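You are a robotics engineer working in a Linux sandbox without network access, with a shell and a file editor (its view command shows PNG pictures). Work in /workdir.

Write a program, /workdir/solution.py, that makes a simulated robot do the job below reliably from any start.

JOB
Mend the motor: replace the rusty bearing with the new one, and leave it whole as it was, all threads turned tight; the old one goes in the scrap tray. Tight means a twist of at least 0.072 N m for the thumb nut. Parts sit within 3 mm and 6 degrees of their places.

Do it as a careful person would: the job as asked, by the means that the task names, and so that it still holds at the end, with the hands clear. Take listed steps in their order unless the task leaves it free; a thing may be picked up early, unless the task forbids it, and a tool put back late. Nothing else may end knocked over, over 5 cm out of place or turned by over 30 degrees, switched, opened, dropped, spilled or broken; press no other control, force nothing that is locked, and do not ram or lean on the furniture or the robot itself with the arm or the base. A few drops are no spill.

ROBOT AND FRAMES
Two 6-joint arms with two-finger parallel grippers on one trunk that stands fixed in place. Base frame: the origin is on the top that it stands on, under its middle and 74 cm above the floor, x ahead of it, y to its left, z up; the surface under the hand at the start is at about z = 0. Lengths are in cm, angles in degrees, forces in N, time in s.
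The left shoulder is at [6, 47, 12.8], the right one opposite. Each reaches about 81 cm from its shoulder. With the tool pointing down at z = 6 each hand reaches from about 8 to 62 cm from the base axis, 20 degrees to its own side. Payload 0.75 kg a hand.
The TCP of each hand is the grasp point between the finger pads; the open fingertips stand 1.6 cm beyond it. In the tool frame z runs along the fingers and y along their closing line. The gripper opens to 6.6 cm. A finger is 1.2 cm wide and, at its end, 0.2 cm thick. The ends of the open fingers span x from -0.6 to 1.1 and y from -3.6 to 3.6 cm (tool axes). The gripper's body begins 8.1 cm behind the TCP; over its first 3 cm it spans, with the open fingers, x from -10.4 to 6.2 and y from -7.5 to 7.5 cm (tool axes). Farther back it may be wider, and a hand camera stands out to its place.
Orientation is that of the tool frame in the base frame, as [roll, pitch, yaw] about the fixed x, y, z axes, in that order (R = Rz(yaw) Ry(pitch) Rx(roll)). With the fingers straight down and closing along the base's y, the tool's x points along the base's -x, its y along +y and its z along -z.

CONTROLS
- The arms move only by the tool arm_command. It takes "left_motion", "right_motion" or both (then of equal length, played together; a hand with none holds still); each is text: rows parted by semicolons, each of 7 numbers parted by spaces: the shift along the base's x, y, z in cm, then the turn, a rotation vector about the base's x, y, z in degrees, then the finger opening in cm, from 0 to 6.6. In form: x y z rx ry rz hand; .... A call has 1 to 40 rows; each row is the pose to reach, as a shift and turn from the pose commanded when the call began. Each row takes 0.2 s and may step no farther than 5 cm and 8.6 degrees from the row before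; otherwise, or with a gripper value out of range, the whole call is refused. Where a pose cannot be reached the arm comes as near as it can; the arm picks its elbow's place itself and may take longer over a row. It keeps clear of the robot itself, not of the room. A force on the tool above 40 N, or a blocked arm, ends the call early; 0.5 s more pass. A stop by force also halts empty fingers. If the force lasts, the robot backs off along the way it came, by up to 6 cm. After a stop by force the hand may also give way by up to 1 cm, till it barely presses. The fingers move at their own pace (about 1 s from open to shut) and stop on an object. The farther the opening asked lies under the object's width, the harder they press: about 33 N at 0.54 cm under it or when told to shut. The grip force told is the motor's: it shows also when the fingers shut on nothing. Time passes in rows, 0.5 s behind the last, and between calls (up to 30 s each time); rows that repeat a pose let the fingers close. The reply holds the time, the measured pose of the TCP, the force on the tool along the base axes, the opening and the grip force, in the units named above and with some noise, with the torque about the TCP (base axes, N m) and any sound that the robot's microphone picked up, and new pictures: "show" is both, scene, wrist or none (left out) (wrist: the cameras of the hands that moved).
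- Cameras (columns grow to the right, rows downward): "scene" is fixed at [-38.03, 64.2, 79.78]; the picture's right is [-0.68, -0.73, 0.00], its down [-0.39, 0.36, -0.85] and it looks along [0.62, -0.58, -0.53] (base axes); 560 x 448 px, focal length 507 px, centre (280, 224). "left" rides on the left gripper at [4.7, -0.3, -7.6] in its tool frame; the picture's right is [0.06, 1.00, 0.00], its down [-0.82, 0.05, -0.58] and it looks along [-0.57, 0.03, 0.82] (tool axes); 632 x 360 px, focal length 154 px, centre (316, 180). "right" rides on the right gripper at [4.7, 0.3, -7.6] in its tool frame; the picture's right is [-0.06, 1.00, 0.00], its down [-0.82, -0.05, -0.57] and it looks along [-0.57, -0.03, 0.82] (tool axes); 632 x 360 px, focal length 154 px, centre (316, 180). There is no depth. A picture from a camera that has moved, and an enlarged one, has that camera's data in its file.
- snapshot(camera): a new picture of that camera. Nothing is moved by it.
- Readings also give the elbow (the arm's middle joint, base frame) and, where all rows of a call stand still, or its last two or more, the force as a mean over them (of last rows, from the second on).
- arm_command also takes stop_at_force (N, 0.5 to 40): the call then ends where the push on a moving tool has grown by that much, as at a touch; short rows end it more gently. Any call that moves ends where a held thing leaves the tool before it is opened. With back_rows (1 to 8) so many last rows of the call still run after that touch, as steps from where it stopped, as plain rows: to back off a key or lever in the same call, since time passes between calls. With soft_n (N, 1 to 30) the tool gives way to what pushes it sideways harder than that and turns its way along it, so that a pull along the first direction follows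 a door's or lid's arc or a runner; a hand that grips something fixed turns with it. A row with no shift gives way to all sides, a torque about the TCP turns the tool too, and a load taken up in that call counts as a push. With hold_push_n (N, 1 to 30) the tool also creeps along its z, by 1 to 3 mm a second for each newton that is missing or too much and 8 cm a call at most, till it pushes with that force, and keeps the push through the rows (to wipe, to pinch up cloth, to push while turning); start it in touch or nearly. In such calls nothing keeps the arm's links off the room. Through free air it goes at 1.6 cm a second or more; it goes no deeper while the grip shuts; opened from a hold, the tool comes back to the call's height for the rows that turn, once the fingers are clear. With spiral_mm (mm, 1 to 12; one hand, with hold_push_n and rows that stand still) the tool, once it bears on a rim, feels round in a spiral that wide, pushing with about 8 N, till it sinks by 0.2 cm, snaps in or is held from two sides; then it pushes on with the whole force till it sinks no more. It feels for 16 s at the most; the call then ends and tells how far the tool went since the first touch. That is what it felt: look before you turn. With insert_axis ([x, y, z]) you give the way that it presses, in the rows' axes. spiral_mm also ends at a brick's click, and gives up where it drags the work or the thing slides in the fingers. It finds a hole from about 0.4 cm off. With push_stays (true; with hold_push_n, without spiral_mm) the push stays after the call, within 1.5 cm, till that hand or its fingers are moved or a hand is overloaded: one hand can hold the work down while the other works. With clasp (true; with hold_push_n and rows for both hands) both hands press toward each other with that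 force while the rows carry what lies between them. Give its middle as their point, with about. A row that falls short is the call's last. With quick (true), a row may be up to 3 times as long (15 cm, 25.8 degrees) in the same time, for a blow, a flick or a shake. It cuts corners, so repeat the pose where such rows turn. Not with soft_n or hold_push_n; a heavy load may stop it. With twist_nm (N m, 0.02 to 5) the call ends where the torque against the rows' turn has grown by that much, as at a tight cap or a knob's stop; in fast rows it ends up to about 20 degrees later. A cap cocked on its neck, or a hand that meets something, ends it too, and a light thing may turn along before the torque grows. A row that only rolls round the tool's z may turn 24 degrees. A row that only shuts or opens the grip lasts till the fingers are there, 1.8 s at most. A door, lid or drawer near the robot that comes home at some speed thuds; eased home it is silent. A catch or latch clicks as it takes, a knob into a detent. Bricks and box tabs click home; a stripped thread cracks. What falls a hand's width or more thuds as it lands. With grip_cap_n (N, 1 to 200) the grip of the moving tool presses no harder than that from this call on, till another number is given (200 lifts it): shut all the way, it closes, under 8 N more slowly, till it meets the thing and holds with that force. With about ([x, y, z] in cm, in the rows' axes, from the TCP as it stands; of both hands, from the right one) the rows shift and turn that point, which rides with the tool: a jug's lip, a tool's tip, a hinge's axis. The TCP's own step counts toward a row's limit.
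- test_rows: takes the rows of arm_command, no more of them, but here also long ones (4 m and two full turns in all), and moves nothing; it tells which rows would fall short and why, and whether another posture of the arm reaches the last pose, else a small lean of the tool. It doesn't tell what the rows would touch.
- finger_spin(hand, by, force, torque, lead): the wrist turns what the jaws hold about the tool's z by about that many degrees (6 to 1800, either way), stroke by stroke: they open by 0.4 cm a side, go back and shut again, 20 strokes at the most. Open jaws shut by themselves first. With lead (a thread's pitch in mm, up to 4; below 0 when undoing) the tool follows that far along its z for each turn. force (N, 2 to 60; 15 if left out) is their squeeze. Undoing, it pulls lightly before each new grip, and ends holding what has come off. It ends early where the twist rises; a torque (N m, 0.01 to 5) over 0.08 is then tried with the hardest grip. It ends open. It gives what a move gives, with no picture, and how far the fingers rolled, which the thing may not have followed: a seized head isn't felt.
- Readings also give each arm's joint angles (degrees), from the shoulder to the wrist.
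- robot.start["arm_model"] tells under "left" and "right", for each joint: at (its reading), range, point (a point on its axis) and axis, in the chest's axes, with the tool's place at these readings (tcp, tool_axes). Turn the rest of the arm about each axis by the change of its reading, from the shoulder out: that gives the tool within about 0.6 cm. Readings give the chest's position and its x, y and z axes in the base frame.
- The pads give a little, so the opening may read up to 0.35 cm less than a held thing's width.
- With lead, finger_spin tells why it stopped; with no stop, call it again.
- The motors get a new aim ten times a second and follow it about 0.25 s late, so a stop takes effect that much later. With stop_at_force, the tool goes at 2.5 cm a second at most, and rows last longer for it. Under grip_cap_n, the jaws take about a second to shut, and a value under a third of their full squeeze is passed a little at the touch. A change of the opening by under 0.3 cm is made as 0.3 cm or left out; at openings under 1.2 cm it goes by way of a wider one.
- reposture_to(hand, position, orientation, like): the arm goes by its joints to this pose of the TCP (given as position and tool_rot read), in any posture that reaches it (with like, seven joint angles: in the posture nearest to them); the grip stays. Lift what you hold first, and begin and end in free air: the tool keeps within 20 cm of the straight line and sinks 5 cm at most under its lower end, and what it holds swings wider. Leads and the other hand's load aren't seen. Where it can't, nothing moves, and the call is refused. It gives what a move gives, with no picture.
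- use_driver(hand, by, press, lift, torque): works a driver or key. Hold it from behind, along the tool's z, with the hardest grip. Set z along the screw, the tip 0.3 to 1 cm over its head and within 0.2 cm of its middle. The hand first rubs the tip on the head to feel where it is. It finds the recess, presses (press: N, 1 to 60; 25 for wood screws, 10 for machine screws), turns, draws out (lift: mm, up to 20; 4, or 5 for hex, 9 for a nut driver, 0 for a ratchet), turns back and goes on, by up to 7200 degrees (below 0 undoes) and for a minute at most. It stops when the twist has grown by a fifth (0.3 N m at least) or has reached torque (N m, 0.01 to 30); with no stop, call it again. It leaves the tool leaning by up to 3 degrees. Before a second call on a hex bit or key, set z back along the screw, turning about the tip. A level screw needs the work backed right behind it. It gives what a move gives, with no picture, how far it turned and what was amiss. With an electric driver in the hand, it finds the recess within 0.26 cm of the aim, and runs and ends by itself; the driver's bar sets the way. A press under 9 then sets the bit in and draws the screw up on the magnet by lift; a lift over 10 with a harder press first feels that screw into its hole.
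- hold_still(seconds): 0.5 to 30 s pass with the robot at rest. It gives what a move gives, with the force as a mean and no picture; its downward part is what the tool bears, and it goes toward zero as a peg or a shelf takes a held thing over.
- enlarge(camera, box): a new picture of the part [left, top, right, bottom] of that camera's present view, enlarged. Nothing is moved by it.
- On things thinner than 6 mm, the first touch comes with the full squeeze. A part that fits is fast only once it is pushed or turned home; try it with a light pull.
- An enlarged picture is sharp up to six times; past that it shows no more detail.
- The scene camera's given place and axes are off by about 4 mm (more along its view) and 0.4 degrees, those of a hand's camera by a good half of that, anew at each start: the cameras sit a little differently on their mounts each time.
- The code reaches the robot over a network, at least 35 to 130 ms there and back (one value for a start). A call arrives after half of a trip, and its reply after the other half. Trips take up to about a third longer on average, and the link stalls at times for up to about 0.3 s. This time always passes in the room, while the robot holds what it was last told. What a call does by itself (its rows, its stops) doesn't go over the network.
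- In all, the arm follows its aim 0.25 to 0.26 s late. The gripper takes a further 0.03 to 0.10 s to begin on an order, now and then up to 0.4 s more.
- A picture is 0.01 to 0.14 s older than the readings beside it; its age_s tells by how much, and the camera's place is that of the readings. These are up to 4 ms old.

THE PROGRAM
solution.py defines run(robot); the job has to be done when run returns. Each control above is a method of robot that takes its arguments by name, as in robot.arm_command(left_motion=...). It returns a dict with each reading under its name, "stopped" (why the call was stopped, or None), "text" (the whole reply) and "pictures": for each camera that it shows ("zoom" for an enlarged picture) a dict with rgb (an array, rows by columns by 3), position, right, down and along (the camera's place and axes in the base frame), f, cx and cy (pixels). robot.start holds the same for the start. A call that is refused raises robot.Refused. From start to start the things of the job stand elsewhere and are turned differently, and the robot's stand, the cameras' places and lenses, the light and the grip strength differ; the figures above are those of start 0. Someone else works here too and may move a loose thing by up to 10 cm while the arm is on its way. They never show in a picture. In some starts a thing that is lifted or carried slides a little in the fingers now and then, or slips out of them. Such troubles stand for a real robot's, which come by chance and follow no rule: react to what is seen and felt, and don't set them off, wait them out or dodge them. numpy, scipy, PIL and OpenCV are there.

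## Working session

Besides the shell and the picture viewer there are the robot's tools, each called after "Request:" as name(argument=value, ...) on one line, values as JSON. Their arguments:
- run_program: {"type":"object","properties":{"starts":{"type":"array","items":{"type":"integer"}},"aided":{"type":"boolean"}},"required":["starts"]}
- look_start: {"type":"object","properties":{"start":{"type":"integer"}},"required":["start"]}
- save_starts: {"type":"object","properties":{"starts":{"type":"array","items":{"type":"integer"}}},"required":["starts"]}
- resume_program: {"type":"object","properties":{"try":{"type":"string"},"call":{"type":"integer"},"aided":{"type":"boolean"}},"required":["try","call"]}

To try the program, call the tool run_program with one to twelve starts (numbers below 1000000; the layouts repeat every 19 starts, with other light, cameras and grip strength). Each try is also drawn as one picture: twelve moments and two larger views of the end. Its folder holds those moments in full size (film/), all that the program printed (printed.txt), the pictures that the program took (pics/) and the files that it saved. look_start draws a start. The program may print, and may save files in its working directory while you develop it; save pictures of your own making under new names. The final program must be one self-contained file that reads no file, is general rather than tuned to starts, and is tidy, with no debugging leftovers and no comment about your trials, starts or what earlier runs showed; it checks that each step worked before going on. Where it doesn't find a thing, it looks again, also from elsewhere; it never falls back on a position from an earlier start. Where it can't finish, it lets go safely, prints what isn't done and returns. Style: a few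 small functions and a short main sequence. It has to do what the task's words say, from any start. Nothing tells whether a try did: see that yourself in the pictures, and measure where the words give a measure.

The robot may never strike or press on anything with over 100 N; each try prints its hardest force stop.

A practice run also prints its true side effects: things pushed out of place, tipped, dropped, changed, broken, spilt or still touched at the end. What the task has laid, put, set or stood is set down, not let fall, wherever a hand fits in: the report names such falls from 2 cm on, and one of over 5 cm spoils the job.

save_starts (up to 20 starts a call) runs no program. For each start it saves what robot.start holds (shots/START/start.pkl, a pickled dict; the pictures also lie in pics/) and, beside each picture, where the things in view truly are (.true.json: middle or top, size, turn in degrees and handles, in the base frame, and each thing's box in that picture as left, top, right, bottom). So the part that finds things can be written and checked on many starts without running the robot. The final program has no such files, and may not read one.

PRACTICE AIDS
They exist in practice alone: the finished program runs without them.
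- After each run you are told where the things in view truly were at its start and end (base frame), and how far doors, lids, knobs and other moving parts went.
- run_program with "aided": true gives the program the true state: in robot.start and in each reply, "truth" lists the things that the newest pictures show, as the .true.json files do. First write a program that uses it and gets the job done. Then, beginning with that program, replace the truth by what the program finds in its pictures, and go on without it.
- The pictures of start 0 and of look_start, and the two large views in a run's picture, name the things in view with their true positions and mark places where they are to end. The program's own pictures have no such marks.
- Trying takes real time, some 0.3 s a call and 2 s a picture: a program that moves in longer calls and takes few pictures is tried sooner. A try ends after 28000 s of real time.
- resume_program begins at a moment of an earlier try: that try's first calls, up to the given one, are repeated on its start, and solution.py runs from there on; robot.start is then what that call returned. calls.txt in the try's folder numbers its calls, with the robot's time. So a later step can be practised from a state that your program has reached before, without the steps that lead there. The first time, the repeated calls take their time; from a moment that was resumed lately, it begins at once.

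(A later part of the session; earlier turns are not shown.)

```bash
cd /workdir && ls && ls src dev runs | head -100 && wc -l src/*
```

```text
dev
pics
runs
shots
solution.py
src
start0
dev:
__pycache__
arm1.py
arm2.py
b.sh
build.py
cal1.py
cal2.py
cal3.py
cal4.py
cal5.py
cam.py
ck.py
core.py
ed.py
fit0.py
g1.py
g2.py
geo.py
hooks.py
kin.py
lib0.py
logs.py
m1.py
mont.py
old.py
opt.py
pl.py
s1.py
see.py
show.py
slides.py
stiff.py
t1.py
tips.py
x.py

runs:
002_start0
003_start0
004_start0
005_start0
006_start0
007_start0
008_start12
008_start14
008_start16
008_start18
008_start2
008_start6
009_start0
010_start0
011_start0
012_start0
013_start0
014_start0
015_start0
016_start0
017_start0
018_start0
018_start1
019_start0
020_start0
021_start0
022_start0
023_start0
024_start0
025_start0
026_start0
026_start1
026_start13
026_start15
026_start6
026_start7
027_start0
027_start7
028_start1
028_start10
028_start11
028_start12
028_start13
028_start15
028_start18
028_start2
028_start4
028_start5
028_start6
028_start9
029_start0
029_start13
029_start4
030_start0
031_start0
032_start0
033_start0
033_start6
033_start7
034_start6
035_start6
036_start0
   73 src/1_geometry.py
  184 src/2_vision.py
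   48 src/3_shapes.py
  231 src/4_arm.py
  172 src/5_bench.py
  286 src/6_parts.py
  229 src/7_job.py
   24 src/8_main.py
 1247 total
```

```bash
cd /workdir && cat src/1* src/2* src/3*
```

```text
"""Replaces the rusty bearing of the motor and puts the motor together again.

Lengths are in cm, angles in degrees, forces in N. The parts are found by fitting their outlines to the
pictures of the hand cameras; the same fit, on the whole motor, calibrates the arms.
"""
from contextlib import suppress
from itertools import product

import cv2
import numpy as np
from scipy.ndimage import distance_transform_edt, map_coordinates
from scipy.optimize import least_squares
from scipy.spatial.transform import Rotation

X, Y, Z = np.eye(3)
norm = np.linalg.norm


class Trouble(Exception):
    """A step did not work."""


# ---------------------------------------------------------------- geometry

def rotation(vector):
    return Rotation.from_rotvec(vector, degrees=True).as_matrix()


def rotvec(R):
    return Rotation.from_matrix(R).as_rotvec(degrees=True)


def unit(v):
    return v / norm(v, axis=-1, keepdims=True)


def heading(v):
    return np.degrees(np.arctan2(v[1], v[0]))


def circle(radius, z, count):
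    a = np.linspace(0, 2 * np.pi, count, endpoint=False)
    return np.c_[radius * np.cos(a), radius * np.sin(a), np.full(count, z)]


def pointing_down(yaw, lean=0):
    """The tool with its camera looking along yaw and its fingers leaning that way."""
    return rotation(yaw * Z) @ rotation((180 - lean) * Y)


class Pose:
    def __init__(self, p=(0, 0, 0), R=np.eye(3)):
        self.p, self.R = np.array(p, float), R

    def __call__(self, points):
        return np.asarray(points) @ self.R.T + self.p

    def __matmul__(self, other):
        return Pose(self(other.p), self.R @ other.R)

    def inverse(self):
        return Pose(-self.p @ self.R, self.R.T)

    def moved(self, shift=0, turn=(0, 0, 0)):
        return Pose(self.p + shift, rotation(turn) @ self.R)

    def tilt(self):
        return np.degrees(np.arccos(np.clip(self.R[2, 2], -1, 1)))

    def upright(self, z=None):
        return Pose([*self.p[:2], self.p[2] if z is None else z], rotation(heading(self.R[:, 0]) * Z))


# ---------------------------------------------------------------- vision

class Shape:
    """The look of a thing, with its origin at the middle of its foot.

    rounds: cylinders (radius, bottom, top); boxes: (x from, x to, half width, bottom, top, turn about z);
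    rings: further circles (x, y, radius, height); lines: further edges (from, to);
    bulk: cylinders (x, y, radius, bottom, top) that hide edges but show none;
    paint: circles (colour, radius, height) on which that colour shows; symmetry: its period about z, 0 if round.
    """

    def __init__(self, rounds=(), boxes=(), rings=(), lines=(), bulk=(), paint=(), symmetry=0):
        self.rounds, self.boxes, self.paint, self.symmetry = rounds, boxes, list(paint), symmetry
        self.rings = [*rings, *[(0, 0, r, z) for r, *ends in rounds for z in ends]]
        self.solids = [*bulk, *[(0, 0, *each) for each in rounds]]
        self.lines = [np.array(each, float) for each in lines]
        for x0, x1, y, *ends, turn in boxes:
            for z in ends:
                corners = np.array([(x0, -y, z), (x1, -y, z), (x1, y, z), (x0, y, z)]) @ rotation(turn * Z).T
                self.lines += [corners[[k - 1, k]] for k in range(4)]
        rims = np.vstack([*self.lines, *[circle(r, z, 8) + (x, y, 0) for x, y, r, z in self.rings]])
        self.radius, self.height = norm(rims[:, :2], axis=1).max(), rims[:, 2].max()

    def outline(self, eye, gap):
        """Points on the edges that show from the eye, and the edges' directions there."""
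        points, tangents, lines = [], [], list(self.lines)
        for x, y, r, z in self.rings:
            ring = circle(1, 0, max(12, int(2 * np.pi * r / gap)))
            points.append(r * ring + (x, y, z))
            tangents.append(np.cross(Z, ring))
        for r, bottom, top in self.rounds:
            if norm(eye[:2]) > 1.3 * r:
                for side in (-1, 1):
                    flank = r * rotation((heading(eye) + side * np.degrees(np.arccos(r / norm(eye[:2])))) * Z) @ X
                    lines.append([flank + bottom * Z, flank + top * Z])
        for a, b in lines:
            count = max(1, int(norm(b - a) / gap))
            points.append(a + (b - a) * (np.arange(count)[:, None] + .5) / count)
            tangents.append(np.tile(unit(b - a), (count, 1)))
        points, tangents = np.vstack(points), np.vstack(tangents)
        seen = ~self.hides(points, eye)
        return points[seen], tangents[seen]

    def hides(self, points, eye):
        ray, hidden, skin = eye - points + 1e-9, np.zeros(len(points), bool), .01
        for x, y, r, bottom, top in self.solids:
            span = np.sort(np.clip(([bottom + skin, top - skin] - points[:, 2:]) / ray[:, 2:], 0, 1))
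            flat = points[:, :2] - (x, y)
            nearest = np.clip(-(flat * ray[:, :2]).sum(1) / (ray[:, :2] ** 2).sum(1), *span.T)
            hidden |= (span[:, 0] < span[:, 1]) & (norm(flat + nearest[:, None] * ray[:, :2], axis=1) < r - skin)
        for x0, x1, y, bottom, top, turn in self.boxes:
            R = rotation(turn * Z)
            walls = np.array([[(x0 + skin, skin - y, bottom + skin)], [(x1 - skin, y - skin, top - skin)]])
            enter, leave = np.sort((walls - points @ R) / (ray @ R), axis=0)
            hidden |= np.maximum(enter.max(1), 0) < np.minimum(leave.min(1), 1)
        return hidden


def colour_masks(rgb):
    hue, sat, val = cv2.cvtColor(cv2.blur(rgb, (2, 2)).astype(np.float32) / 255, cv2.COLOR_RGB2HSV).transpose(2, 0, 1)
    table = (hue > 68) & (hue < 165) & (sat > .12) & (val > .2)
    if table.any():
        table &= (sat > .6 * np.median(sat[table])) & (val > .5 * np.median(val[table]))
    masks = dict(table=table, thing=~table, red=((hue > 335) | (hue < 22)) & (sat > .3),
                 gold=(hue > 26) & (hue < 60) & (sat > .55), pale=(sat < .42) & (val > .25) & ~table,
                 dark=(sat < .45) & (val < .55) & ~table)
    return {name: mask.astype(np.float32) for name, mask in masks.items()}


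def camera_pose(picture):
    return Pose(picture['position'], np.array([picture['right'], picture['down'], picture['along']]).T)


class View:
    """A picture taken from a known pose; hulls are point sets whose convex hulls block the sight."""

    def __init__(self, picture, camera, hulls=()):
        self.rgb, self.camera, self.f = picture['rgb'], camera, picture['f']
        self.centre = np.array([picture['cx'], picture['cy']]) - .5
        self.colours = colour_masks(self.rgb)
        self.image = cv2.GaussianBlur(16 * np.sqrt(self.rgb.astype(np.float32) + 6), (0, 0), .8)
        blocked = np.zeros(self.rgb.shape[:2], np.uint8)
        for hull in hulls:
            cv2.fillConvexPoly(blocked, cv2.convexHull(self.project(hull).astype(np.int32)), 1)
        self.free = 1 - cv2.dilate(blocked, np.ones((7, 7), np.uint8)).astype(np.float32)
        gx, gy = cv2.Sobel(self.image, -1, 1, 0) / 8, cv2.Sobel(self.image, -1, 0, 1) / 8
        directions = np.dstack([(gx * gx - gy * gy).sum(2), 2 * (gx * gy).sum(2)])
        self.grain = cv2.GaussianBlur(directions * (self.free / ((gx * gx + gy * gy).sum(2) + 12))[..., None], (0, 0), 2)

    def project(self, points):
        local = (points - self.camera.p) @ self.camera.R
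        return self.centre + self.f * local[..., :2] / np.maximum(local[..., 2:], .1)

    def pixel_size(self, point):
        return max((point - self.camera.p) @ self.camera.R[:, 2], 1) / self.f

    def deeper(self, pose, depth):
        """The pose, shifted along the line of sight."""
        return pose.moved(depth * unit(pose.p - self.camera.p))

    def edges(self, shape, pose, pixels_apart):
        """Outline points of the shape, their pixels and the outline's normals in the picture."""
        points, tangents = shape.outline(pose.inverse()(self.camera.p), pixels_apart * self.pixel_size(pose.p))
        pixels = self.project(pose(points))
        along = self.project(pose(points + 1e-3 * tangents)) - pixels
        keep = norm(along, axis=1) > .4 * np.median(norm(along, axis=1))
        return points[keep], pixels[keep], unit(along[keep])[:, ::-1] * (1, -1)

    def painted(self, paint, pose, shifts=np.zeros((1, 3))):
        """For each shift of the pose, how well the least fitting circle of paint shows its colour."""
        shares = [np.ones(len(shifts))]
        for colour, radius, z in paint:
            pixels = self.project(pose(circle(radius, z, 12)) + shifts[:, None])
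            free = sample(self.free, pixels)
            shares.append((sample(self.colours[colour], pixels) * free).sum(1) / np.maximum(free.sum(1), 3))
        return np.min(shares, axis=0)


def merit(found):
    return found[1]


def sample(image, pixels):
    rows = np.array_split(pixels.astype(np.float32), len(pixels) // 30000 + 1)
    return np.concatenate([cv2.remap(image, part[..., 0], part[..., 1], cv2.INTER_LINEAR) for part in rows])


def search(view, shape, start, span, turns=(0,), avoid=()):
    """Slides the shape level by up to span; gives the pose that fits the picture best, and its score."""
    step = max(2.5 * view.pixel_size(start.p), span / 150)
    ticks = np.arange(-(span // step), span // step + 1) * step
    grid = np.stack(np.meshgrid(ticks, ticks, [0]), -1).reshape(-1, 3)
    grid = grid[norm(grid, axis=1) <= span]
    for place in avoid:
        grid = grid[norm((start.p + grid - place)[:, :2], axis=1) > shape.radius]
    colour, best = view.painted(shape.paint, start, grid), (start, 0)
    likely = np.argsort(-colour, kind='stable')[:4000]
    for turn in turns:
        trial = start.moved(turn=turn * Z)
        points, _, n = view.edges(shape, trial.moved(grid[likely[0]] if span > 10 else 0), 8)
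        grain = sample(view.grain, view.project(trial(points) + grid[likely, None]))
        score = (grain * np.c_[n[:, 0] ** 2 - n[:, 1] ** 2, 2 * n[:, 0] * n[:, 1]]).sum(2).mean(1)
        score *= .2 + .8 * colour[likely]
        best = max(best, (trial.moved(grid[likely[score.argmax()]]), score.max()), key=merit)
    return best


def nearest_edges(view, pixels, normals, reach):
    """Along each normal: the distance to the likeliest edge, its weight, and whether the sight is free."""
    steps = np.arange(-reach - 1, reach + 1.1, .5)
    line = pixels[:, None] + normals[:, None] * steps[:, None]
    profile = sum(sample(view.image, line + k * normals[:, None, ::-1] * (1, -1)) for k in (-1.2, 0, 1.2)) / 3
    slope, steps = norm(profile[:, 2:] - profile[:, :-2], axis=2), steps[2:-2]
    a, b, c = slope[:, :-2], slope[:, 1:-1], slope[:, 2:]
    peak = (b >= a) & (b > c)
    pick = np.arange(len(pixels)), (np.sqrt(b) * peak * np.exp(-(steps / reach) ** 2)).argmax(1)
    distance = steps[pick[1]] + np.clip(.25 * (a - c)[pick] / np.minimum((a - 2 * b + c)[pick], -1e-6), -.5, .5)
    free = sample(view.free, line[:, [0, -1]]).min(1) > .99
    return distance, free * peak[pick] * np.clip(b[pick] / 8, 0, 1) ** 2, free


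def refine(view, shape, pose, slack, reaches=(8, 6, 4, 3, 2, 2)):
    """Pulls the outline onto the picture's edges; slack is how freely it shifts along and turns about each axis.

    Gives the pose and the share of the outline that lies on edges.
    """
    def posed(x):
        return pose.moved(x[:3], x[3:])

    x, prior = np.zeros(6), np.diag(1 / np.square(slack))
    for reach in reaches:
        points, pixels, normals = view.edges(shape, posed(x), 4)
        distance, weight, free = nearest_edges(view, pixels, normals, reach)
        J = np.stack([((view.project(posed(x + d)(points)) - pixels) * normals).sum(1) / 1e-3
                      for d in 1e-3 * np.eye(6)], 1)
        change = np.zeros(6)
        for _ in range(6):
            w = weight / (1 + (3 * (distance - J @ change) / reach) ** 2) ** 2 / 4
            change = np.linalg.solve(J.T @ (J * w[:, None]) + prior, J.T @ (w * distance) - prior @ x)
        x = x + change
    fitting = (abs(distance - J @ change) < 1) & (weight > .1)
    return posed(x), fitting.sum() / max(free.sum(), .4 * len(points))


# ---------------------------------------------------------------- what things look like

THIRDS = (0, 120, 240)
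STUD_CIRCLE = 5.4
SHAFT_TOP = 17.0
COWL_SEAT = 9.22
NUT_SEAT = 11.6
TRAY_FLOOR = .4
GRILLE = 8.58

COWL = Shape([(6.68, 0, GRILLE), (1.5, GRILLE, 10.08)], rings=[(0, 0, 5.94, GRILLE)],
             paint=[('dark', 6.3, GRILLE)])
PLATE = Shape(boxes=[(-8.57, 8.57, 8.57, 0, .76, 0)], bulk=[(0, 0, 6.68, .7, COWL_SEAT + GRILLE)])
MOTOR = Shape([(r, COWL_SEAT + bottom, COWL_SEAT + top) for r, bottom, top in COWL.rounds], PLATE.boxes,
              [(x, y, r, COWL_SEAT + z) for x, y, r, z in COWL.rings[:-4]], bulk=[(0, 0, 6.3, .7, COWL_SEAT)],
              paint=[('dark', 6.3, COWL_SEAT + GRILLE), ('thing', 7, .76)], symmetry=90)
COLLAR = Shape([(1.0, .05, 1.2)], rings=[(0, 0, .43, 1.2)], paint=[('red', .72, 1.2)])
FAN = Shape([(5.2, 0, .2), (1.094, .2, 2.19)], [(2.4, 5.1, .088, .2, 1.17, a) for a in range(0, 360, 45)],
            [(0, 0, .425, 2.19)], paint=[('pale', 4, .2)], symmetry=45)
NUT = Shape([(.825, .6, 1.8), (.62, 0, .6)], rings=[(0, 0, .277, 1.8)], paint=[('gold', .55, 1.4)])
SHIELD = Shape([(4.65, .45, 1), (2.12, 1, 2.89)],
               [(*box, a) for box in ((4.5, 6.11, .61, .45, 1), (2.1, 4.3, .1, 1, 1.15)) for a in THIRDS],
               [(0, 0, .68, 2.89), (0, 0, 3.825, 1), *[(x, y, .3, z) for x, y, z in circle(STUD_CIRCLE, 1, 3)]],
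               paint=[('pale', 3.4, 1)], symmetry=120)
RACES = dict(rounds=[(1.6, .06, 1.6)], rings=[(0, 0, r, 1.6) for r in (.615, .896, 1.305)])
NEW_BEARING = Shape(**RACES, paint=[('red', 1.1, 1.6)])
OLD_BEARING = Shape(**RACES, paint=[('thing', 1.1, 1.6)])
TRAY = Shape(boxes=[(-6.5, 6.5, 5, 0, 2.8, 0)], paint=[('gold', 3.5, 2.8)], symmetry=180)


def studs(turn):
    return circle(STUD_CIRCLE, 0, 3) @ rotation(turn * Z).T


def fingertips(width):
    lines = []
    for side in (-1, 1):
        near, far, outer, up_far, up_near = np.array([
            (.89, 0, 1.64), (-.115, 0, 1.64), (.89, .155, 1.64), (-.39, 0, 0), (1.11, .55, .6)]) + width / 2 * Y
        lines += [np.array(ends) * (1, side, 1) for ends in ((near, far), (far, up_far), (near, outer), (outer, up_near))]
    return Shape(lines=lines)


def finger_hull(width, side):
    sections = (1.7, (-.15, .92), .2), (-4, (-1.2, 2.3), 2.4), (-6.5, (-2, 2.5), 4)
    return np.array([(x, side * (width / 2 + y), z) for z, xs, thick in sections for x in xs for y in (0, thick)])
```

```bash
cd /workdir && cat src/4* src/5*
```

```text
# ---------------------------------------------------------------- the arms

UPPER_ARM, FOREARM, HAND = np.array([5.955, 0, 30]), 30, 19.97
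STIFFNESS = np.array([43, 265, 227, 10.4, 37, 10.4])    # of the joints, in N m per radian
REACH, UTMOST = 57.5, 59.3                              # how far the wrist goes from the shoulder: with ease, at most
WIDE = 6.6
PAD, TIP_CORNER = np.array([.33, 0, 1.05]), np.array([.89, 0, 1.64])
HAND_BODY = np.array([*product((-2.4, 2.4), np.linspace(-7.5, 7.5, 7), [-8.1]),    # rail
                      *product((4, 6.2), (-1, 1), [-7.3]),                         # camera
                      *product((-5, -7.7, -10.4), (-2.2, 2.2), [-10]),             # housing
                      *product((-3.3, 3.3), (-3.3, 3.3), (-15, -20))])             # wrist


class Arm:
    """One arm. Its joints are soft and have play, so it is commanded in joint steps that allow for both."""

    def __init__(self, robot, side):
        self.robot, self.side, start = robot, side, robot.start
        self.shoulder = np.round(np.add(start['chest position'], start['arm_model'][side]['point'][1]), 1)
        self.inward = -np.sign(self.shoulder[1])
        self.lens = start['pictures'][side]
        self.offsets = np.zeros(6)    # the true joint angles less their readings
        self.opening, self.load = WIDE, None
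        self.read(start)
        self.given_mount = self.mount = self.forward(self.q).inverse() @ camera_pose(self.lens)
        self.resync()

    # ---- kinematics

    def forward(self, q):
        upper = rotation(q[0] * Z) @ rotation(q[1] * Y)
        fore = upper @ rotation((q[2] - 90) * Y)
        hand = fore @ Rotation.from_euler('XYX', q[3:], degrees=True).as_matrix()
        return Pose(self.shoulder + upper @ UPPER_ARM + FOREARM * fore[:, 0] + HAND * hand[:, 0], hand @ rotation(90 * Y))

    def inverse(self, pose):
        wrist, upper = pose(-HAND * Z) - self.shoulder, norm(UPPER_ARM)
        bend = np.arccos(np.clip((wrist @ wrist - upper ** 2 - FOREARM ** 2) / (2 * upper * FOREARM), -1, 1))
        rise = np.arctan2(norm(wrist[:2]), wrist[2]) - np.arctan2(FOREARM * np.sin(bend), upper + FOREARM * np.cos(bend))
        crook = np.arctan2(UPPER_ARM[0], UPPER_ARM[2])
        q = heading(wrist), np.degrees(rise - crook), np.degrees(bend + crook)
        hand = (rotation(q[0] * Z) @ rotation((q[1] + q[2] - 90) * Y)).T @ pose.R @ rotation(-90 * Y)
        return np.r_[q, Rotation.from_matrix(hand).as_euler('XYX', degrees=True)]

    def jacobian(self):
        """How the TCP shifts, in cm, for a degree of each joint."""
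        return np.array([self.forward(self.q + d).p - self.forward(self.q).p for d in 1e-3 * np.eye(6)]).T / 1e-3

    @property
    def pose(self):
        return self.forward(self.q + self.offsets)

    def radius(self, point):
        return norm((point - self.shoulder)[:2])

    def bearing(self, point):
        return heading(point - self.shoulder)

    def polar(self, radius, bearing, z):
        return self.shoulder * (1, 1, 0) + rotation(bearing * Z) @ (radius, 0, z)

    def comfortable(self, pose, reach=REACH):
        """Whether the pose is in reach with the upper arm not leaning out sideways, where the wall is."""
        q = np.radians(self.inverse(pose))
        return norm(pose(-HAND * Z) - self.shoulder) <= reach and self.inward * UPPER_ARM[2] * np.sin(q[0]) * np.sin(q[1]) > -5

    def eased(self, pose, reach):
        """The pose, leaned by as little as makes it comfortable."""
        across = unit(np.cross(Z, pose.p - self.shoulder))
        for lean in sorted(range(-50, 51), key=abs):
            if self.comfortable(pose.moved(turn=lean * across), reach):
                return pose.moved(turn=lean * across)
        raise Trouble('a place is out of reach')

    # ---- commands

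    def read(self, reply):
        self.reply, self.width = reply, reply[self.side + '_width']
        self.q = np.delete(reply[self.side + '_joint angles'], 2) * (self.inward, 1, 1, self.inward, 1, self.inward)
        self.q += np.linalg.pinv(self.jacobian()) @ (reply[self.side + '_position'] - self.forward(self.q).p)

    def resync(self):
        """Makes the commanded pose a known one: the present reading."""
        self.read(self.robot.hold_still(seconds=.5))
        self.command, self.slack = self.q, np.array([0, 1, 1, 0, 0, 0])
        position, orientation, like = (list(self.reply[self.side + key]) for key in ('_position', '_tool_rot', '_joint angles'))
        try:
            self.read(self.robot.reposture_to(hand=self.side, position=position, orientation=orientation, like=like))
        except self.robot.Refused:
            pass

    def lead(self, q, slack):
        """How far the command stands from joints at q that have taken up their play (slack: -1 to 1 for each)."""
        radius = self.radius(self.forward(q).p)
        sag = np.array([0, .35 + .014 * radius, .35, 0, 0, 0])
        return slack * np.array([.1, .13 + .014 * radius, .17, .08, .1, .15]) - sag

    def send(self, commands, may_stop=False, **options):
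        """Plays joint commands as rows; gives the reply."""
        for first in range(0, len(commands), 40):
            chunk, origin = commands[first:first + 40], self.forward(self.command)
            rows = [(*(pose.p - origin.p), *rotvec(pose.R @ origin.R.T), self.opening) for pose in map(self.forward, chunk)]
            motion = ';'.join(' '.join(f'{value:.3f}' for value in row) for row in rows)
            reply = self.robot.arm_command(**{self.side + '_motion': motion}, **options)
            self.command = chunk[-1]
            self.read(reply)
            if reply['stopped'] or 'hold_push_n' in options:
                self.resync()
            if reply['stopped']:
                if may_stop:
                    break
                raise Trouble(reply['stopped'])
        return reply

    def steps(self, a, b, shift=3, turn=5):
        """Joint angles from a (left out) to b, no more than shift and turn apart at the tool."""
        start, end = self.forward(a), self.forward(b)
        count = int(max(norm(end.p - start.p) / shift, norm(rotvec(end.R @ start.R.T)) / turn, abs(b[5] - a[5]) / 24) + .999)
        return list(np.linspace(a, b, max(count, 1) + 1)[1:])

    def follow(self, path):
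        """Takes the joints along a path of readings."""
        q, commands = self.q, [self.command]
        for target in path:
            slack = np.clip(self.slack + (target - q) / .03, -1, 1)
            command = commands[-1] + target - q + self.lead(target, slack) - self.lead(q, self.slack)
            commands += self.steps(commands[-1], command, 4.5, 8)
            q, self.slack = target, slack
        self.send(commands[1:])

    def line(self, target, step=3, reach=UTMOST):
        """Moves the tool to the target: straight on short ways, round the shoulder on long ones."""
        start = self.pose
        ends = np.array([(self.radius(pose.p), self.bearing(pose.p), pose.p[2]) for pose in (start, target)])
        attitudes = [rotation(-bearing * Z) @ pose.R for pose, (_, bearing, _) in zip((start, target), ends)]
        turn, path = rotvec(attitudes[1] @ attitudes[0].T), []
        count = int(max(norm(target.p - start.p) / step, norm(rotvec(target.R @ start.R.T)) / 5)) + 1
        for share in np.linspace(0, 1, count + 1)[1:]:
            place = ends[0] + share * (ends[1] - ends[0])
            pose = Pose(self.polar(*place), rotation(place[1] * Z) @ rotation(share * turn) @ attitudes[0])
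            path.append(self.inverse(self.eased(pose, reach)) - self.offsets)
        self.follow(path)

    def go(self, target, within=.06):
        """Moves to a near pose and settles on it by the joints that have least friction."""
        if norm(target.p - self.pose.p) > .6 or norm(rotvec(target.R @ self.pose.R.T)) > 1.5:
            self.line(target, step=1.5)
        for _ in range(9):
            error, touching = target.p - self.pose.p, self.reply[self.side + '_contact_force'][2] > 12
            if norm(error) > 2 or touching and error[2] < -.6:
                raise Trouble('the hand met something')
            if touching and error[2] < .2:
                target, error[2] = target.moved((.2 - error[2]) * Z), .2
            joints = [0, 4] if abs(error[2]) < within + .08 else [0, 4, 2]
            if len(joints) == 2 and norm(error[:2]) < within:
                return
            J = self.jacobian()[:len(joints), joints]
            turns = J.T @ np.linalg.solve(J @ J.T + .002 * np.eye(len(joints)), error[:len(joints)])
            turns[norm(J, axis=0) * abs(turns) < within / 2] = 0
            self.follow([self.q + .85 * turns @ np.eye(6)[joints]])

    def travel(self, target, level):
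        """Goes up until the TCP is at level, across, and down to the target."""
        start = self.pose
        if norm((target.p - start.p)[:2]) > 3 or norm(rotvec(target.R @ start.R.T)) > 25:
            ends = [Pose([*pose.p[:2], max(level, pose.p[2])], pose.R) for pose in (start, target)]
            way = [ends[0]]
            if abs(self.bearing(start.p) - self.bearing(target.p)) > 15:
                radius = min(self.radius(start.p), self.radius(target.p), 33 + HAND * norm(target.R[:2, 2]))
                way += [Pose(self.polar(radius, self.bearing(end.p), end.p[2]), end.R) for end in ends]
            for pose in [*way, ends[1]]:
                if norm(pose.p - self.pose.p) > 1.5 or norm(rotvec(pose.R @ self.pose.R.T)) > 25:
                    self.line(pose, reach=REACH)
        self.line(target, reach=REACH)

    def strain(self, target, force):
        """Commands the target and, on top, what bends the joints' springs by that upward force."""
        q, bend = self.inverse(target) - self.offsets, np.degrees(np.degrees(self.jacobian()[2]) / 100 * force / STIFFNESS)
        self.slack = np.sign(bend) * (0, 1, 1, 0, 1, 0)
        return self.send(self.steps(self.command, q + bend + self.lead(q, self.slack), .5, 1.5), may_stop=force < 0)

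    def relax(self):
        """Takes all strain off the joints, where they stand."""
        self.slack = np.zeros(6)
        self.send(self.steps(self.command, self.q + self.lead(self.q, self.slack), 1, 2))

    def roll(self, angle, **options):
        """Turns the last joint alone to that reading; gives the reply."""
        return self.send(self.steps(self.command, np.r_[self.command[:5], angle], turn=24), **options)

    def fingers(self, opening):
        self.opening = opening
        self.send([self.command])

    def push_down(self, force, seek=False):
        """Lowers the tool until it pushes with the force; with seek it feels for a hole on the way."""
        options = dict(spiral_mm=4) if seek else {}
        self.send([self.command] * (3 if seek else 8), may_stop=True, hold_push_n=force, insert_axis=[0, 0, -1], **options)

    # ---- the hand's camera

    def view(self, points=None):
        """A new picture, enlarged about the points if any are given."""
        if points is None:
            picture = self.robot.snapshot(camera=self.side)['pictures'][self.side]
        else:
            local, size = (self.pose @ self.mount).inverse()(points), np.array(self.lens['rgb'].shape[1::-1])
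            pixels = (self.lens['cx'], self.lens['cy']) + self.lens['f'] * local[:, :2] / np.maximum(local[:, 2:], 1)
            low, high = np.clip(pixels.min(0), 0, size), np.clip(pixels.max(0), 0, size)
            half = size * max(1 / 6, *((high - low) / size)) / 2
            middle = np.clip((low + high) / 2, half, size - half)
            box = [int(round(value)) for value in (*(middle - half), *(middle + half))]
            picture = self.robot.enlarge(camera=self.side, box=box)['pictures']['zoom']
        self.q = self.inverse(camera_pose(picture) @ self.given_mount.inverse())
        return View(picture, self.pose @ self.mount, [self.pose(finger_hull(self.width, side)) for side in (-1, 1)])

    def view_of(self, shape, pose, margin):
        return self.view(pose(np.vstack([circle(shape.radius + margin, z, 12) for z in (0, shape.height)])))

    def calibrate_mount(self):
        """Finds where the camera sits on the hand from the look of the fingertips; tells whether it did."""
        tips = fingertips(self.width)
        view = self.view(self.pose(np.vstack(tips.lines) * (1, 1.25, 1)))
        view = View(dict(rgb=view.rgb, f=view.f, cx=view.centre[0] + .5, cy=view.centre[1] + .5), self.given_mount)
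        pose, _ = max((search(view, tips, view.deeper(Pose(), depth), .9) for depth in np.arange(-.8, .81, .1)), key=merit)
        pose, share = refine(view, tips, pose, (.3, .3, .3, .2, .2, .2))
        if share > .7:
            self.mount = pose.inverse() @ self.given_mount
        return share > .7


# ---------------------------------------------------------------- the bench

LEVEL = 22.5    # the height of the TCP at which empty fingers pass over the whole motor
TRUNK = 4.5     # the radius of the robot's trunk
MOTOR_KEYS = np.vstack([circle(10, 0, 4), circle(6.7, COWL_SEAT + GRILLE, 4)])


def fit_motor(view, guess):
    """The pose of the closed motor in a picture whose camera may be some degrees off, and how well it fits."""
    height, best = COWL_SEAT + GRILLE, (guess, 0)
    for tilt, depth in product([np.zeros(3), *circle(6, 0, 6)], (0, -1, 1, -2, 2, -3, 3)):
        tilted = Pose(guess(height * Z), guess.R).moved(turn=tilt) @ Pose(-GRILLE * Z)
        top = search(view, COWL, view.deeper(tilted, depth), 6.5)[0](GRILLE * Z)
        plate, _ = search(view, PLATE, Pose(top - height * Z, guess.R), 3, turns=range(-12, 13, 3))
        up = unit(top - plate.p)
        rough = Pose(top - height * up, plate.R).moved(turn=np.degrees(np.cross(Z, up)))
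        best = max(best, refine(view, MOTOR, rough, (2, 2, 2, 5, 5, 5)), key=merit)
        if best[1] > .8:
            break
    return best


def solve_calibration(arms, sights, guess):
    """Sets the arms' joint offsets to agree with the sights (arm, readings, motor in the camera's frame).

    Gives the motor's pose and each sight's remaining error.
    """
    def motor(x):
        return guess.moved((*x[:2], 0), x[2] * Z)

    def errors(x):
        offsets = dict(zip(arms, x[3:].reshape(-1, 6)))
        return np.array([unit((arm.forward(q + offsets[arm]) @ arm.mount).inverse()(motor(x)(MOTOR_KEYS))) - unit(seen(MOTOR_KEYS))
                         for arm, q, seen in sights]).reshape(len(sights), -1) / .002

    spread = np.r_[3, 3, 6, np.tile([1, 1, 1.5, 2.5, 2.5, 2.5], len(arms))]
    x = least_squares(lambda x: np.r_[x / spread, errors(x).ravel()], np.zeros(len(spread)), loss='soft_l1').x
    for arm, offsets in zip(arms, x[3:].reshape(-1, 6)):
        arm.offsets = offsets
    return motor(x), np.sqrt(np.mean(errors(x) ** 2, axis=1))


class Bench:
    """The two arms, the motor's place, and a map of how high things may stand on the table."""

    CELL = .5
    CELLS = np.stack(np.meshgrid(np.arange(-30, 75, CELL), np.arange(-65, 65, CELL), [0], indexing='ij'), -1)[:, :, 0]

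    def __init__(self, robot):
        self.robot, self.arms = robot, [Arm(robot, side) for side in ('left', 'right')]
        self.motor, self.views, self.heights, self.things = None, [], None, {}

    def add(self, *things):
        self.things.update({thing.name: thing for thing in things})

    def rest(self, arm):
        home = Pose(arm.polar(30, 10 * arm.inward, 31), pointing_down(10 * arm.inward))
        if norm(home.p - arm.pose.p) > 5:
            arm.travel(home, LEVEL + 6)

    def use(self, arm):
        for other in self.arms:
            if other is not arm:
                self.rest(other)
        return arm

    def scene_view(self):
        picture = self.robot.snapshot(camera='scene')['pictures']['scene']
        return View(picture, camera_pose(picture))

    def overview(self, arm, bearing, radius=33):
        """Looks down from high up, in a direction from the shoulder that counts towards the middle of the table."""
        bearing *= arm.inward
        self.use(arm).travel(Pose(arm.polar(radius, bearing, 31), pointing_down(bearing)), 31)
        return arm.view()

    def survey(self):
        """Looks over the whole table and maps where it is bare."""
        self.views = [self.overview(arm, bearing) for arm in self.arms for bearing in (100, 55, 10)] + [self.scene_view()]
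        self.heights = np.full(self.CELLS.shape[:2], 30.)
        for view in self.views:
            bare = cv2.erode(view.colours['table'] * view.free, np.ones((3, 3)))
            for z in range(0, 30, 2):
                seen = sample(bare, view.project(self.CELLS + z * Z)) > .99
                self.heights[seen] = np.minimum(self.heights[seen], z)

    def distances(self, point):
        return norm((self.CELLS - point)[..., :2], axis=2)

    def footprint(self, shape, pose):
        cells, local = self.distances(pose.p) < shape.radius + 2, pose.inverse()
        cells[cells] = shape.hides(local(self.CELLS[cells] - 2 * Z), local(pose.p + 1000 * Z))
        return cells

    def relief(self, *without):
        """The map with the motor opened and the known things drawn in at their last places, but for some."""
        around = self.distances(self.motor.p)
        heights = np.where(around < 12.5, np.minimum(self.heights, COWL_SEAT), self.heights)
        for thing in without:
            if not thing.on_motor():
                heights[(self.distances(thing.pose.p) < thing.shape.radius + 2) & (around > 10)] = 0
        others = [(thing.shape, thing.pose) for thing in self.things.values()
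                  if thing not in without and not thing.on_motor()]
        for shape, pose in [(PLATE, self.motor), *others]:
            heights = np.maximum(heights, shape.height * self.footprint(shape, pose))
        return np.select([around < 1.5, around < 6.4, self.distances(0) < TRUNK], [SHAFT_TOP, 13.5, 30], heights)

    def feeler(self, heights, opening):
        """A function that tells how far the points of a hand in some pose stay from all that stands on the map."""
        field = distance_transform_edt(np.arange(.5, 32) > heights[..., None], sampling=(self.CELL, self.CELL, 1))
        hand = np.vstack([HAND_BODY, finger_hull(opening, -1), finger_hull(opening, 1)])
        corner, size = self.CELLS[0, 0] + Z / 2, (self.CELL, self.CELL, 1)
        return lambda tool: map_coordinates(field, ((tool(hand) - corner) / size).T, order=1, mode='nearest')

    def nearest(self, point):
        return min(self.arms, key=lambda arm: arm.radius(point))

    def parking_cells(self, arm, leeway=0):
        """Where the arm can set things down and, with no leeway, still get them if they are moved."""
        radii = self.distances(arm.shoulder)
        return (radii > 25 - leeway) & (radii < 47 + leeway) & (self.CELLS[..., 1] > -44)

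    def roomiest(self):
        """Of the arms that reach the motor about equally well, the one with more room to park its parts."""
        least = min(arm.radius(self.motor.p) for arm in self.arms)
        room = self.CELL * distance_transform_edt(self.heights == 0) > 8
        return max((arm for arm in self.arms if arm.radius(self.motor.p) < least + 4),
                   key=lambda arm: (room & self.parking_cells(arm)).sum())

    def candidates(self, shape, turns=(0,), avoid=()):
        """Poses on the table that look like the shape in the overviews, the likeliest first."""
        found = [search(view, shape, Pose((20, 0, 0)), 55, turns, avoid) for view in self.views]
        poses = []
        for pose, _ in sorted(found, key=lambda one: -sum(s for other, s in found if norm(other.p - one[0].p) < 4) - one[1]):
            if all(norm(pose.p - other.p) > 4 for other in poses):
                poses.append(pose)
        return poses

    def calibrate(self):
        """Finds the motor and, from how it looks to the hands, the errors of their cameras and joints."""
        for arm in self.arms:
            self.rest(arm)
        for arm in self.arms:
            if not any(self.overview(arm, bearing) and arm.calibrate_mount() for bearing in (25, 50, 75)):
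                raise Trouble('the fingertips were not seen')
        self.views = [self.overview(arm, bearing) for arm in self.arms for bearing in (55, 10)] + [self.scene_view()]
        for guess in self.candidates(MOTOR, turns=range(-45, 45, 10)):
            self.motor, sights = guess, []
            if all(self.sight_motor(arm, sights) for arm in self.arms):
                return
        raise Trouble('the motor was not found')

    def sight_motor(self, arm, sights):
        """Adds sights of the motor from several postures; tells whether enough of them fit together."""
        radius, bearing, wanted = arm.radius(self.motor.p), arm.bearing(self.motor.p), len(sights) + 4
        for back, swing, z, yaw, lean in ((12, 0, 32, 0, 0), (9, -12, 31, 45, 0), (9, 12, 31, -45, 0), (4, 0, 25, 0, 15),
                                          (14, -8, 30, 20, 0), (14, 8, 30, -20, 0), (7, 0, 29, 0, 10)):
            place = arm.polar(min(radius - back, 52 - back + lean / 3), bearing + swing, z)
            self.use(arm).line(Pose(place, pointing_down(bearing + swing + yaw, lean)), reach=REACH)
            view = arm.view(self.motor(np.vstack([circle(15, 0, 12), circle(9.5, 19, 12)])))
            seen, share = fit_motor(view, self.motor)
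            if share > .72:
                sights.append((arm, arm.q, view.camera.inverse() @ seen))
                self.motor, errors = solve_calibration(self.arms, sights, self.motor)
                if len(sights) > 2 and errors.max() > 3:
                    del sights[errors.argmax()]
                    self.motor, _ = solve_calibration(self.arms, sights, self.motor)
            if len(sights) == wanted:
                break
        return len(sights) >= wanted - 1
```

```bash
cd /workdir && cat src/6*
```

```text
# ---------------------------------------------------------------- finding and holding things

class Thing:
    """Something on the bench, and the pose in which it was seen last."""

    def __init__(self, name, shape, pose):
        self.name, self.shape, self.pose = name, shape, pose

    def on_motor(self):
        return self.pose.p[2] > 5

    def turns(self, step, most=180):
        """The turns about its axis that make it look different."""
        count = min(self.shape.symmetry // 2, most) // step
        return step * np.arange(-count, count + 1)


class Part(Thing):
    """A part of the motor.

    width: where the fingers take it; tips: how high above its foot they then end; gates: heights of its foot at which
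    it is centred on its way down; pressing: for a push fit, the opening with which the fingertips press it home.
    """
    pad, reach = PAD, REACH

    def __init__(self, name, shape, seat, arm, width, tips, gates, pressing=None):
        super().__init__(name, shape, seat)
        self.seat, self.arm, self.width, self.tips, self.gates, self.pressing = seat, arm, width, tips, gates, pressing
        self.opening, self.seats_seen = width + 1.3, {}
        self.grip = self.plan_grip()    # the tool's pose in the part's frame

    def plan_grip(self, least_lean=0):
        """The most upright grip with which the arm can lift the part off its seat."""
        for lean in range(least_lean, 40):
            R = pointing_down(self.arm.bearing(self.seat.p), lean)
            tool = Pose(self.seat.p - (*(R @ self.pad)[:2], (R @ TIP_CORNER)[2] - self.tips), R)
            if self.arm.comfortable(tool.moved(self.lift() * Z), self.reach):
                return self.seat.inverse() @ tool
        raise Trouble(f'the {self.name} is out of reach')

    def lift(self):
        return self.gates[0] + .7 - self.seat.p[2]

    def target(self):
        """Its seat, as its arm saw it."""
        return self.seats_seen.get(self.arm, self.seat)

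    def level(self):
        """The height of the TCP at which it passes over the motor."""
        return max(LEVEL, SHAFT_TOP + 2 + self.grip.p[2])

    def lying(self):
        return self.pose.tilt() > 45

    def tool(self, rise=0):
        """The pose of the tool that grips it where it is."""
        return ((self.pose if self.lying() else self.pose.upright()) @ self.grip).moved(rise * Z)

    def hover(self):
        return self.tool(self.shape.height - self.tips + 2)

    def mislaid(self):
        """The poses in which it may be if it did not come to rest as it should: on the motor, too high or askew."""
        tilts = [np.zeros(3), *circle(5, 0, 6), *circle(11, 0, 8)]
        return [self.pose.moved(rise * Z, tilt) for rise in (0, .7, 1.4, 2.1) for tilt in tilts] if self.on_motor() else []


class Nut(Part):
    """It is held on the axis of the last joint, with the fingers as upright as the arm can have them."""
    pad, reach = PAD * Z, UTMOST
    HEAD = Pose(1.2 * Z)
    unwound = 0

    def lift(self):
        return .5

    def mislaid(self):
        """It may also lie on its side."""
        middle = self.pose(self.HEAD.p) + (.825 - 1.2) * Z * (not self.lying())
        toppled = [Pose(middle, rotation(turn * Z) @ rotation(90 * Y)) @ self.HEAD.inverse() for turn in range(0, 360, 15)]
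        return super().mislaid() + toppled


def fit(view, shape, starts, span, turns):
    """The pose near one of the starts that fits the picture best, and how well: 0 to 1."""
    best = starts[0], 0
    for pose, _ in sorted((search(view, shape, start, span, turns) for start in starts), key=merit)[:-16:-1]:
        spin = 2 if shape.symmetry else 5 if pose.tilt() > 45 else .01
        pose, share = refine(view, shape, pose, (.5, .5, .5, 1.5, 1.5, spin), reaches=(12, 8, 6, 4, 3, 2, 2))
        if share > best[1] + .03 and view.painted(shape.paint, pose)[0] > .4:
            best = pose, share
        if best[1] > .78:
            break
    return best


def look(arm, thing, span, turns=(0,), others=()):
    """Looks for the thing within span of its last pose, or else of the others; tells whether it was seen."""
    view = arm.view_of(thing.shape, thing.pose, span + .5)
    pose, share = fit(view, thing.shape, [view.deeper(thing.pose, depth) for depth in (0, -.3, .3, -.7, .7)], span, turns)
    if others and share < .75:
        other, other_share = fit(view, thing.shape, others, span, turns)
        if other_share > share + .05:
            pose, share = other, other_share
    if share > .6:
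        thing.pose = pose
    return share > .6


def guesses(bench, arm, thing):
    """Where the thing may be: at its last place, near that, or anywhere on the table."""
    last = thing.pose
    taken = [other.pose.p for other in bench.things.values() if other is not thing and other.shape.rounds == thing.shape.rounds]
    yield last
    bearing, radius = arm.bearing(last.p), np.clip(arm.radius(last.p) - 6, 22, 44)
    arm.travel(Pose(arm.polar(radius, bearing, LEVEL), pointing_down(bearing)), LEVEL)
    view = arm.view()
    for _ in range(2):
        pose, _ = search(view, thing.shape, last.upright(0), 15, thing.turns(8), taken)
        taken.append(pose.p)
        yield pose
    bench.survey()
    yield from bench.candidates(thing.shape, thing.turns(8), taken)[:3]


def best_grip(bench, part, options, *without):
    """Of the options (pose of the part, grip, drawback), the pose and grip that are in reach and leave most room."""
    arm, feel, best = part.arm, bench.feeler(bench.relief(part, *without), part.opening), None
    for pose, grip, drawback in options:
        tool = pose @ grip
        roll = abs(arm.inverse(tool)[5])
        cost = 20 * np.sum(np.maximum(2 - feel(tool), 0) ** 2) + drawback + max(roll, 45) / 5
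        if roll < 165 and arm.comfortable(tool) and feel(tool.moved(3 * Z)).min() > .5 and (not best or cost < best[0]):
            best = cost, pose, grip
    return best and best[1:]


def turned(part, pose, grips):
    """Options for best_grip: the turns of the pose that leave the part's look the same, with each grip."""
    turns = [turn for turn in range(-180, 180, 15) if turn % (part.shape.symmetry or 1) == 0]
    return [(pose.moved(turn=turn * Z), grip, abs(turn) / 10 + 10 * k) for k, grip in enumerate(grips) for turn in turns]


def choose_grip(bench, part):
    """Plans the grip for the part as it lies; tells whether there is one."""
    if part.lying():
        yaw, head = heading(part.pose.R[:, 2]), part.pose(Nut.HEAD.p)
        pose = Pose(head, rotation(yaw * Z) @ rotation(90 * Y)) @ Nut.HEAD.inverse()
        tools = [Pose(head - R @ (.38, 0, 1.3), R) for R in (pointing_down(yaw, lean) for lean in (-35, -30, -25))]
        choice = best_grip(bench, part, [(pose, pose.inverse() @ tool, k) for k, tool in enumerate(tools)])
    elif part.on_motor():
        choice = part.pose, part.plan_grip()
    else:
        choice = best_grip(bench, part, turned(part, part.pose.upright(), [part.plan_grip(k) for k in (0, 10, 20, 30)]))
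    part.pose, part.grip = choice or (part.pose, part.grip)
    return bool(choice)


def find(bench, part):
    """Brings the open fingers over the part and sees exactly where it is."""
    arm = bench.use(part.arm)
    for part.pose in guesses(bench, arm, part):
        for _ in range(3):
            if not choose_grip(bench, part):
                break
            planned, arm.opening = part.pose, part.opening
            arm.travel(part.hover(), LEVEL)
            if not look(arm, part, 2, part.turns(4), part.mislaid()):
                break
            if norm(part.pose.p - planned.p) < 1.2 and norm(rotvec(part.pose.R @ planned.R.T)) < 12:
                return
    raise Trouble(f'the {part.name} was not found')


def close_in(part):
    """Lowers the open fingers round the part, for a close look."""
    part.arm.line(part.tool(.35), step=1.5)
    if not look(part.arm, part, .5):
        raise Trouble(f'the {part.name} is not between the fingers')


def grasp(part, tool):
    arm = part.arm
    arm.go(tool, within=.08)
    arm.fingers(0)
    if not -.36 < arm.width - part.width < .06:
        raise Trouble(f'the fingers did not get the {part.name}')
    arm.load = part


def see_in_hand(part):
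    """Updates the grip from a look at the held part, which may have slid or swung between the fingers."""
    arm = part.arm
    part.pose = arm.pose @ part.grip.inverse()
    slid = [(arm.pose @ Pose(PAD, rotation(swing * Y)) @ Pose(-PAD) @ part.grip.inverse()).moved(-slide * Z)
            for swing in (0, -2, 2, -4, 4, -7, 7, -11, 11, -16, 16) for slide in np.arange(-.3, 1.5, .2)]
    if arm.width < part.width - .5 or not any(look(arm, part, span, part.turns(3, 6), slid) for span in (.4, 1)):
        raise Trouble(f'the {part.name} is not in the hand')
    part.grip = part.pose.inverse() @ arm.pose


def pull_off(part):
    """Draws a push fit off its seat."""
    arm, start = part.arm, part.arm.pose
    for rise in np.arange(.5, 6, .5):
        arm.strain(start.moved(rise * Z), 8)
        if arm.pose.p[2] > start.p[2] + 2:
            return
    raise Trouble(f'the {part.name} does not come off')


def pick_up(bench, part):
    """Picks the part up, from the motor or from the table."""
    arm = part.arm
    find(bench, part)
    close_in(part)
    if part.on_motor():
        part.seats_seen.setdefault(arm, part.pose)
    grasp(part, part.tool())
    start = arm.pose
    if part.on_motor() and part.pressing:
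        pull_off(part)
    arm.line(start.moved(max(part.gates[0] + .7 - part.pose.p[2] if part.on_motor() else 0, 1.5) * Z), step=1)


def take(bench, part):
    """Ends with the part in the hand, held from above; a nut that lay on its side is stood up first."""
    for _ in range(3):
        if part.arm.load is not part:
            pick_up(bench, part)
        see_in_hand(part)
        if part.grip.R[2, 2] < -.7:
            return
        stand_up(bench, part)
    raise Trouble(f'the {part.name} does not stand')


def let_go(part):
    """Opens the fingers from a part that has come to rest; tells whether it is still seen there."""
    arm = part.arm
    arm.relax()
    part.pose = arm.pose @ part.grip.inverse()
    arm.fingers(part.opening)
    arm.load = None
    return look(arm, part, .6)


def back_off(arm, rise=5):
    arm.line(arm.pose.moved(rise * Z))


def set_down(part, place):
    """Carries the held part to a place on the table or in the tray and lets go of it there."""
    arm = part.arm
    arm.travel((place @ part.grip).moved(4 * Z), part.level())
    see_in_hand(part)
    arm.go((place @ part.grip).moved(.8 * Z), within=.25)
    arm.push_down(3)
    if abs((arm.pose @ part.grip.inverse()).p[2] - place.p[2]) > .9:
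        raise Trouble(f'the {part.name} did not come down on its place')
    let_go(part)
    back_off(arm)


def parking_place(bench, part, tilt=0):
    """A bare place for the held part, near the motor and with room for the hand."""
    arm, heights = part.arm, bench.relief(part)
    feel, room = bench.feeler(heights, part.opening), bench.CELL * distance_transform_edt(heights == 0) - part.shape.radius
    worth = 10 * np.minimum(room, 3.5 + part.shape.height / 2) - bench.distances(bench.motor.p)
    held = rotation(-tilt * Y) @ rotation(-heading(part.grip.R[:, 1]) * Z + 90 * Z)
    for leeway, gap, turn in [(0, 2, 0), *product([5], (2, 1), (0, 40, -40, 80, -80))]:
        usable = (room > gap) & bench.parking_cells(arm, leeway)
        for place in bench.CELLS[usable][np.argsort(-worth[usable])][::3]:
            pose = Pose(place, rotation((arm.bearing(place) + turn) * Z) @ held)
            if feel(pose @ part.grip).min() > gap + 1 and arm.comfortable(pose @ part.grip):
                return pose
    raise Trouble(f'there is no room for the {part.name}')


def stand_up(bench, nut):
    """Stands a nut that is held from the side on the table, leaning so little that it rights itself."""
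    lean = np.degrees(np.arccos(-nut.grip.R[2, 2]))
    set_down(nut, parking_place(bench, nut, tilt=46 - lean))
    nut.pose = nut.pose.upright(0)
```

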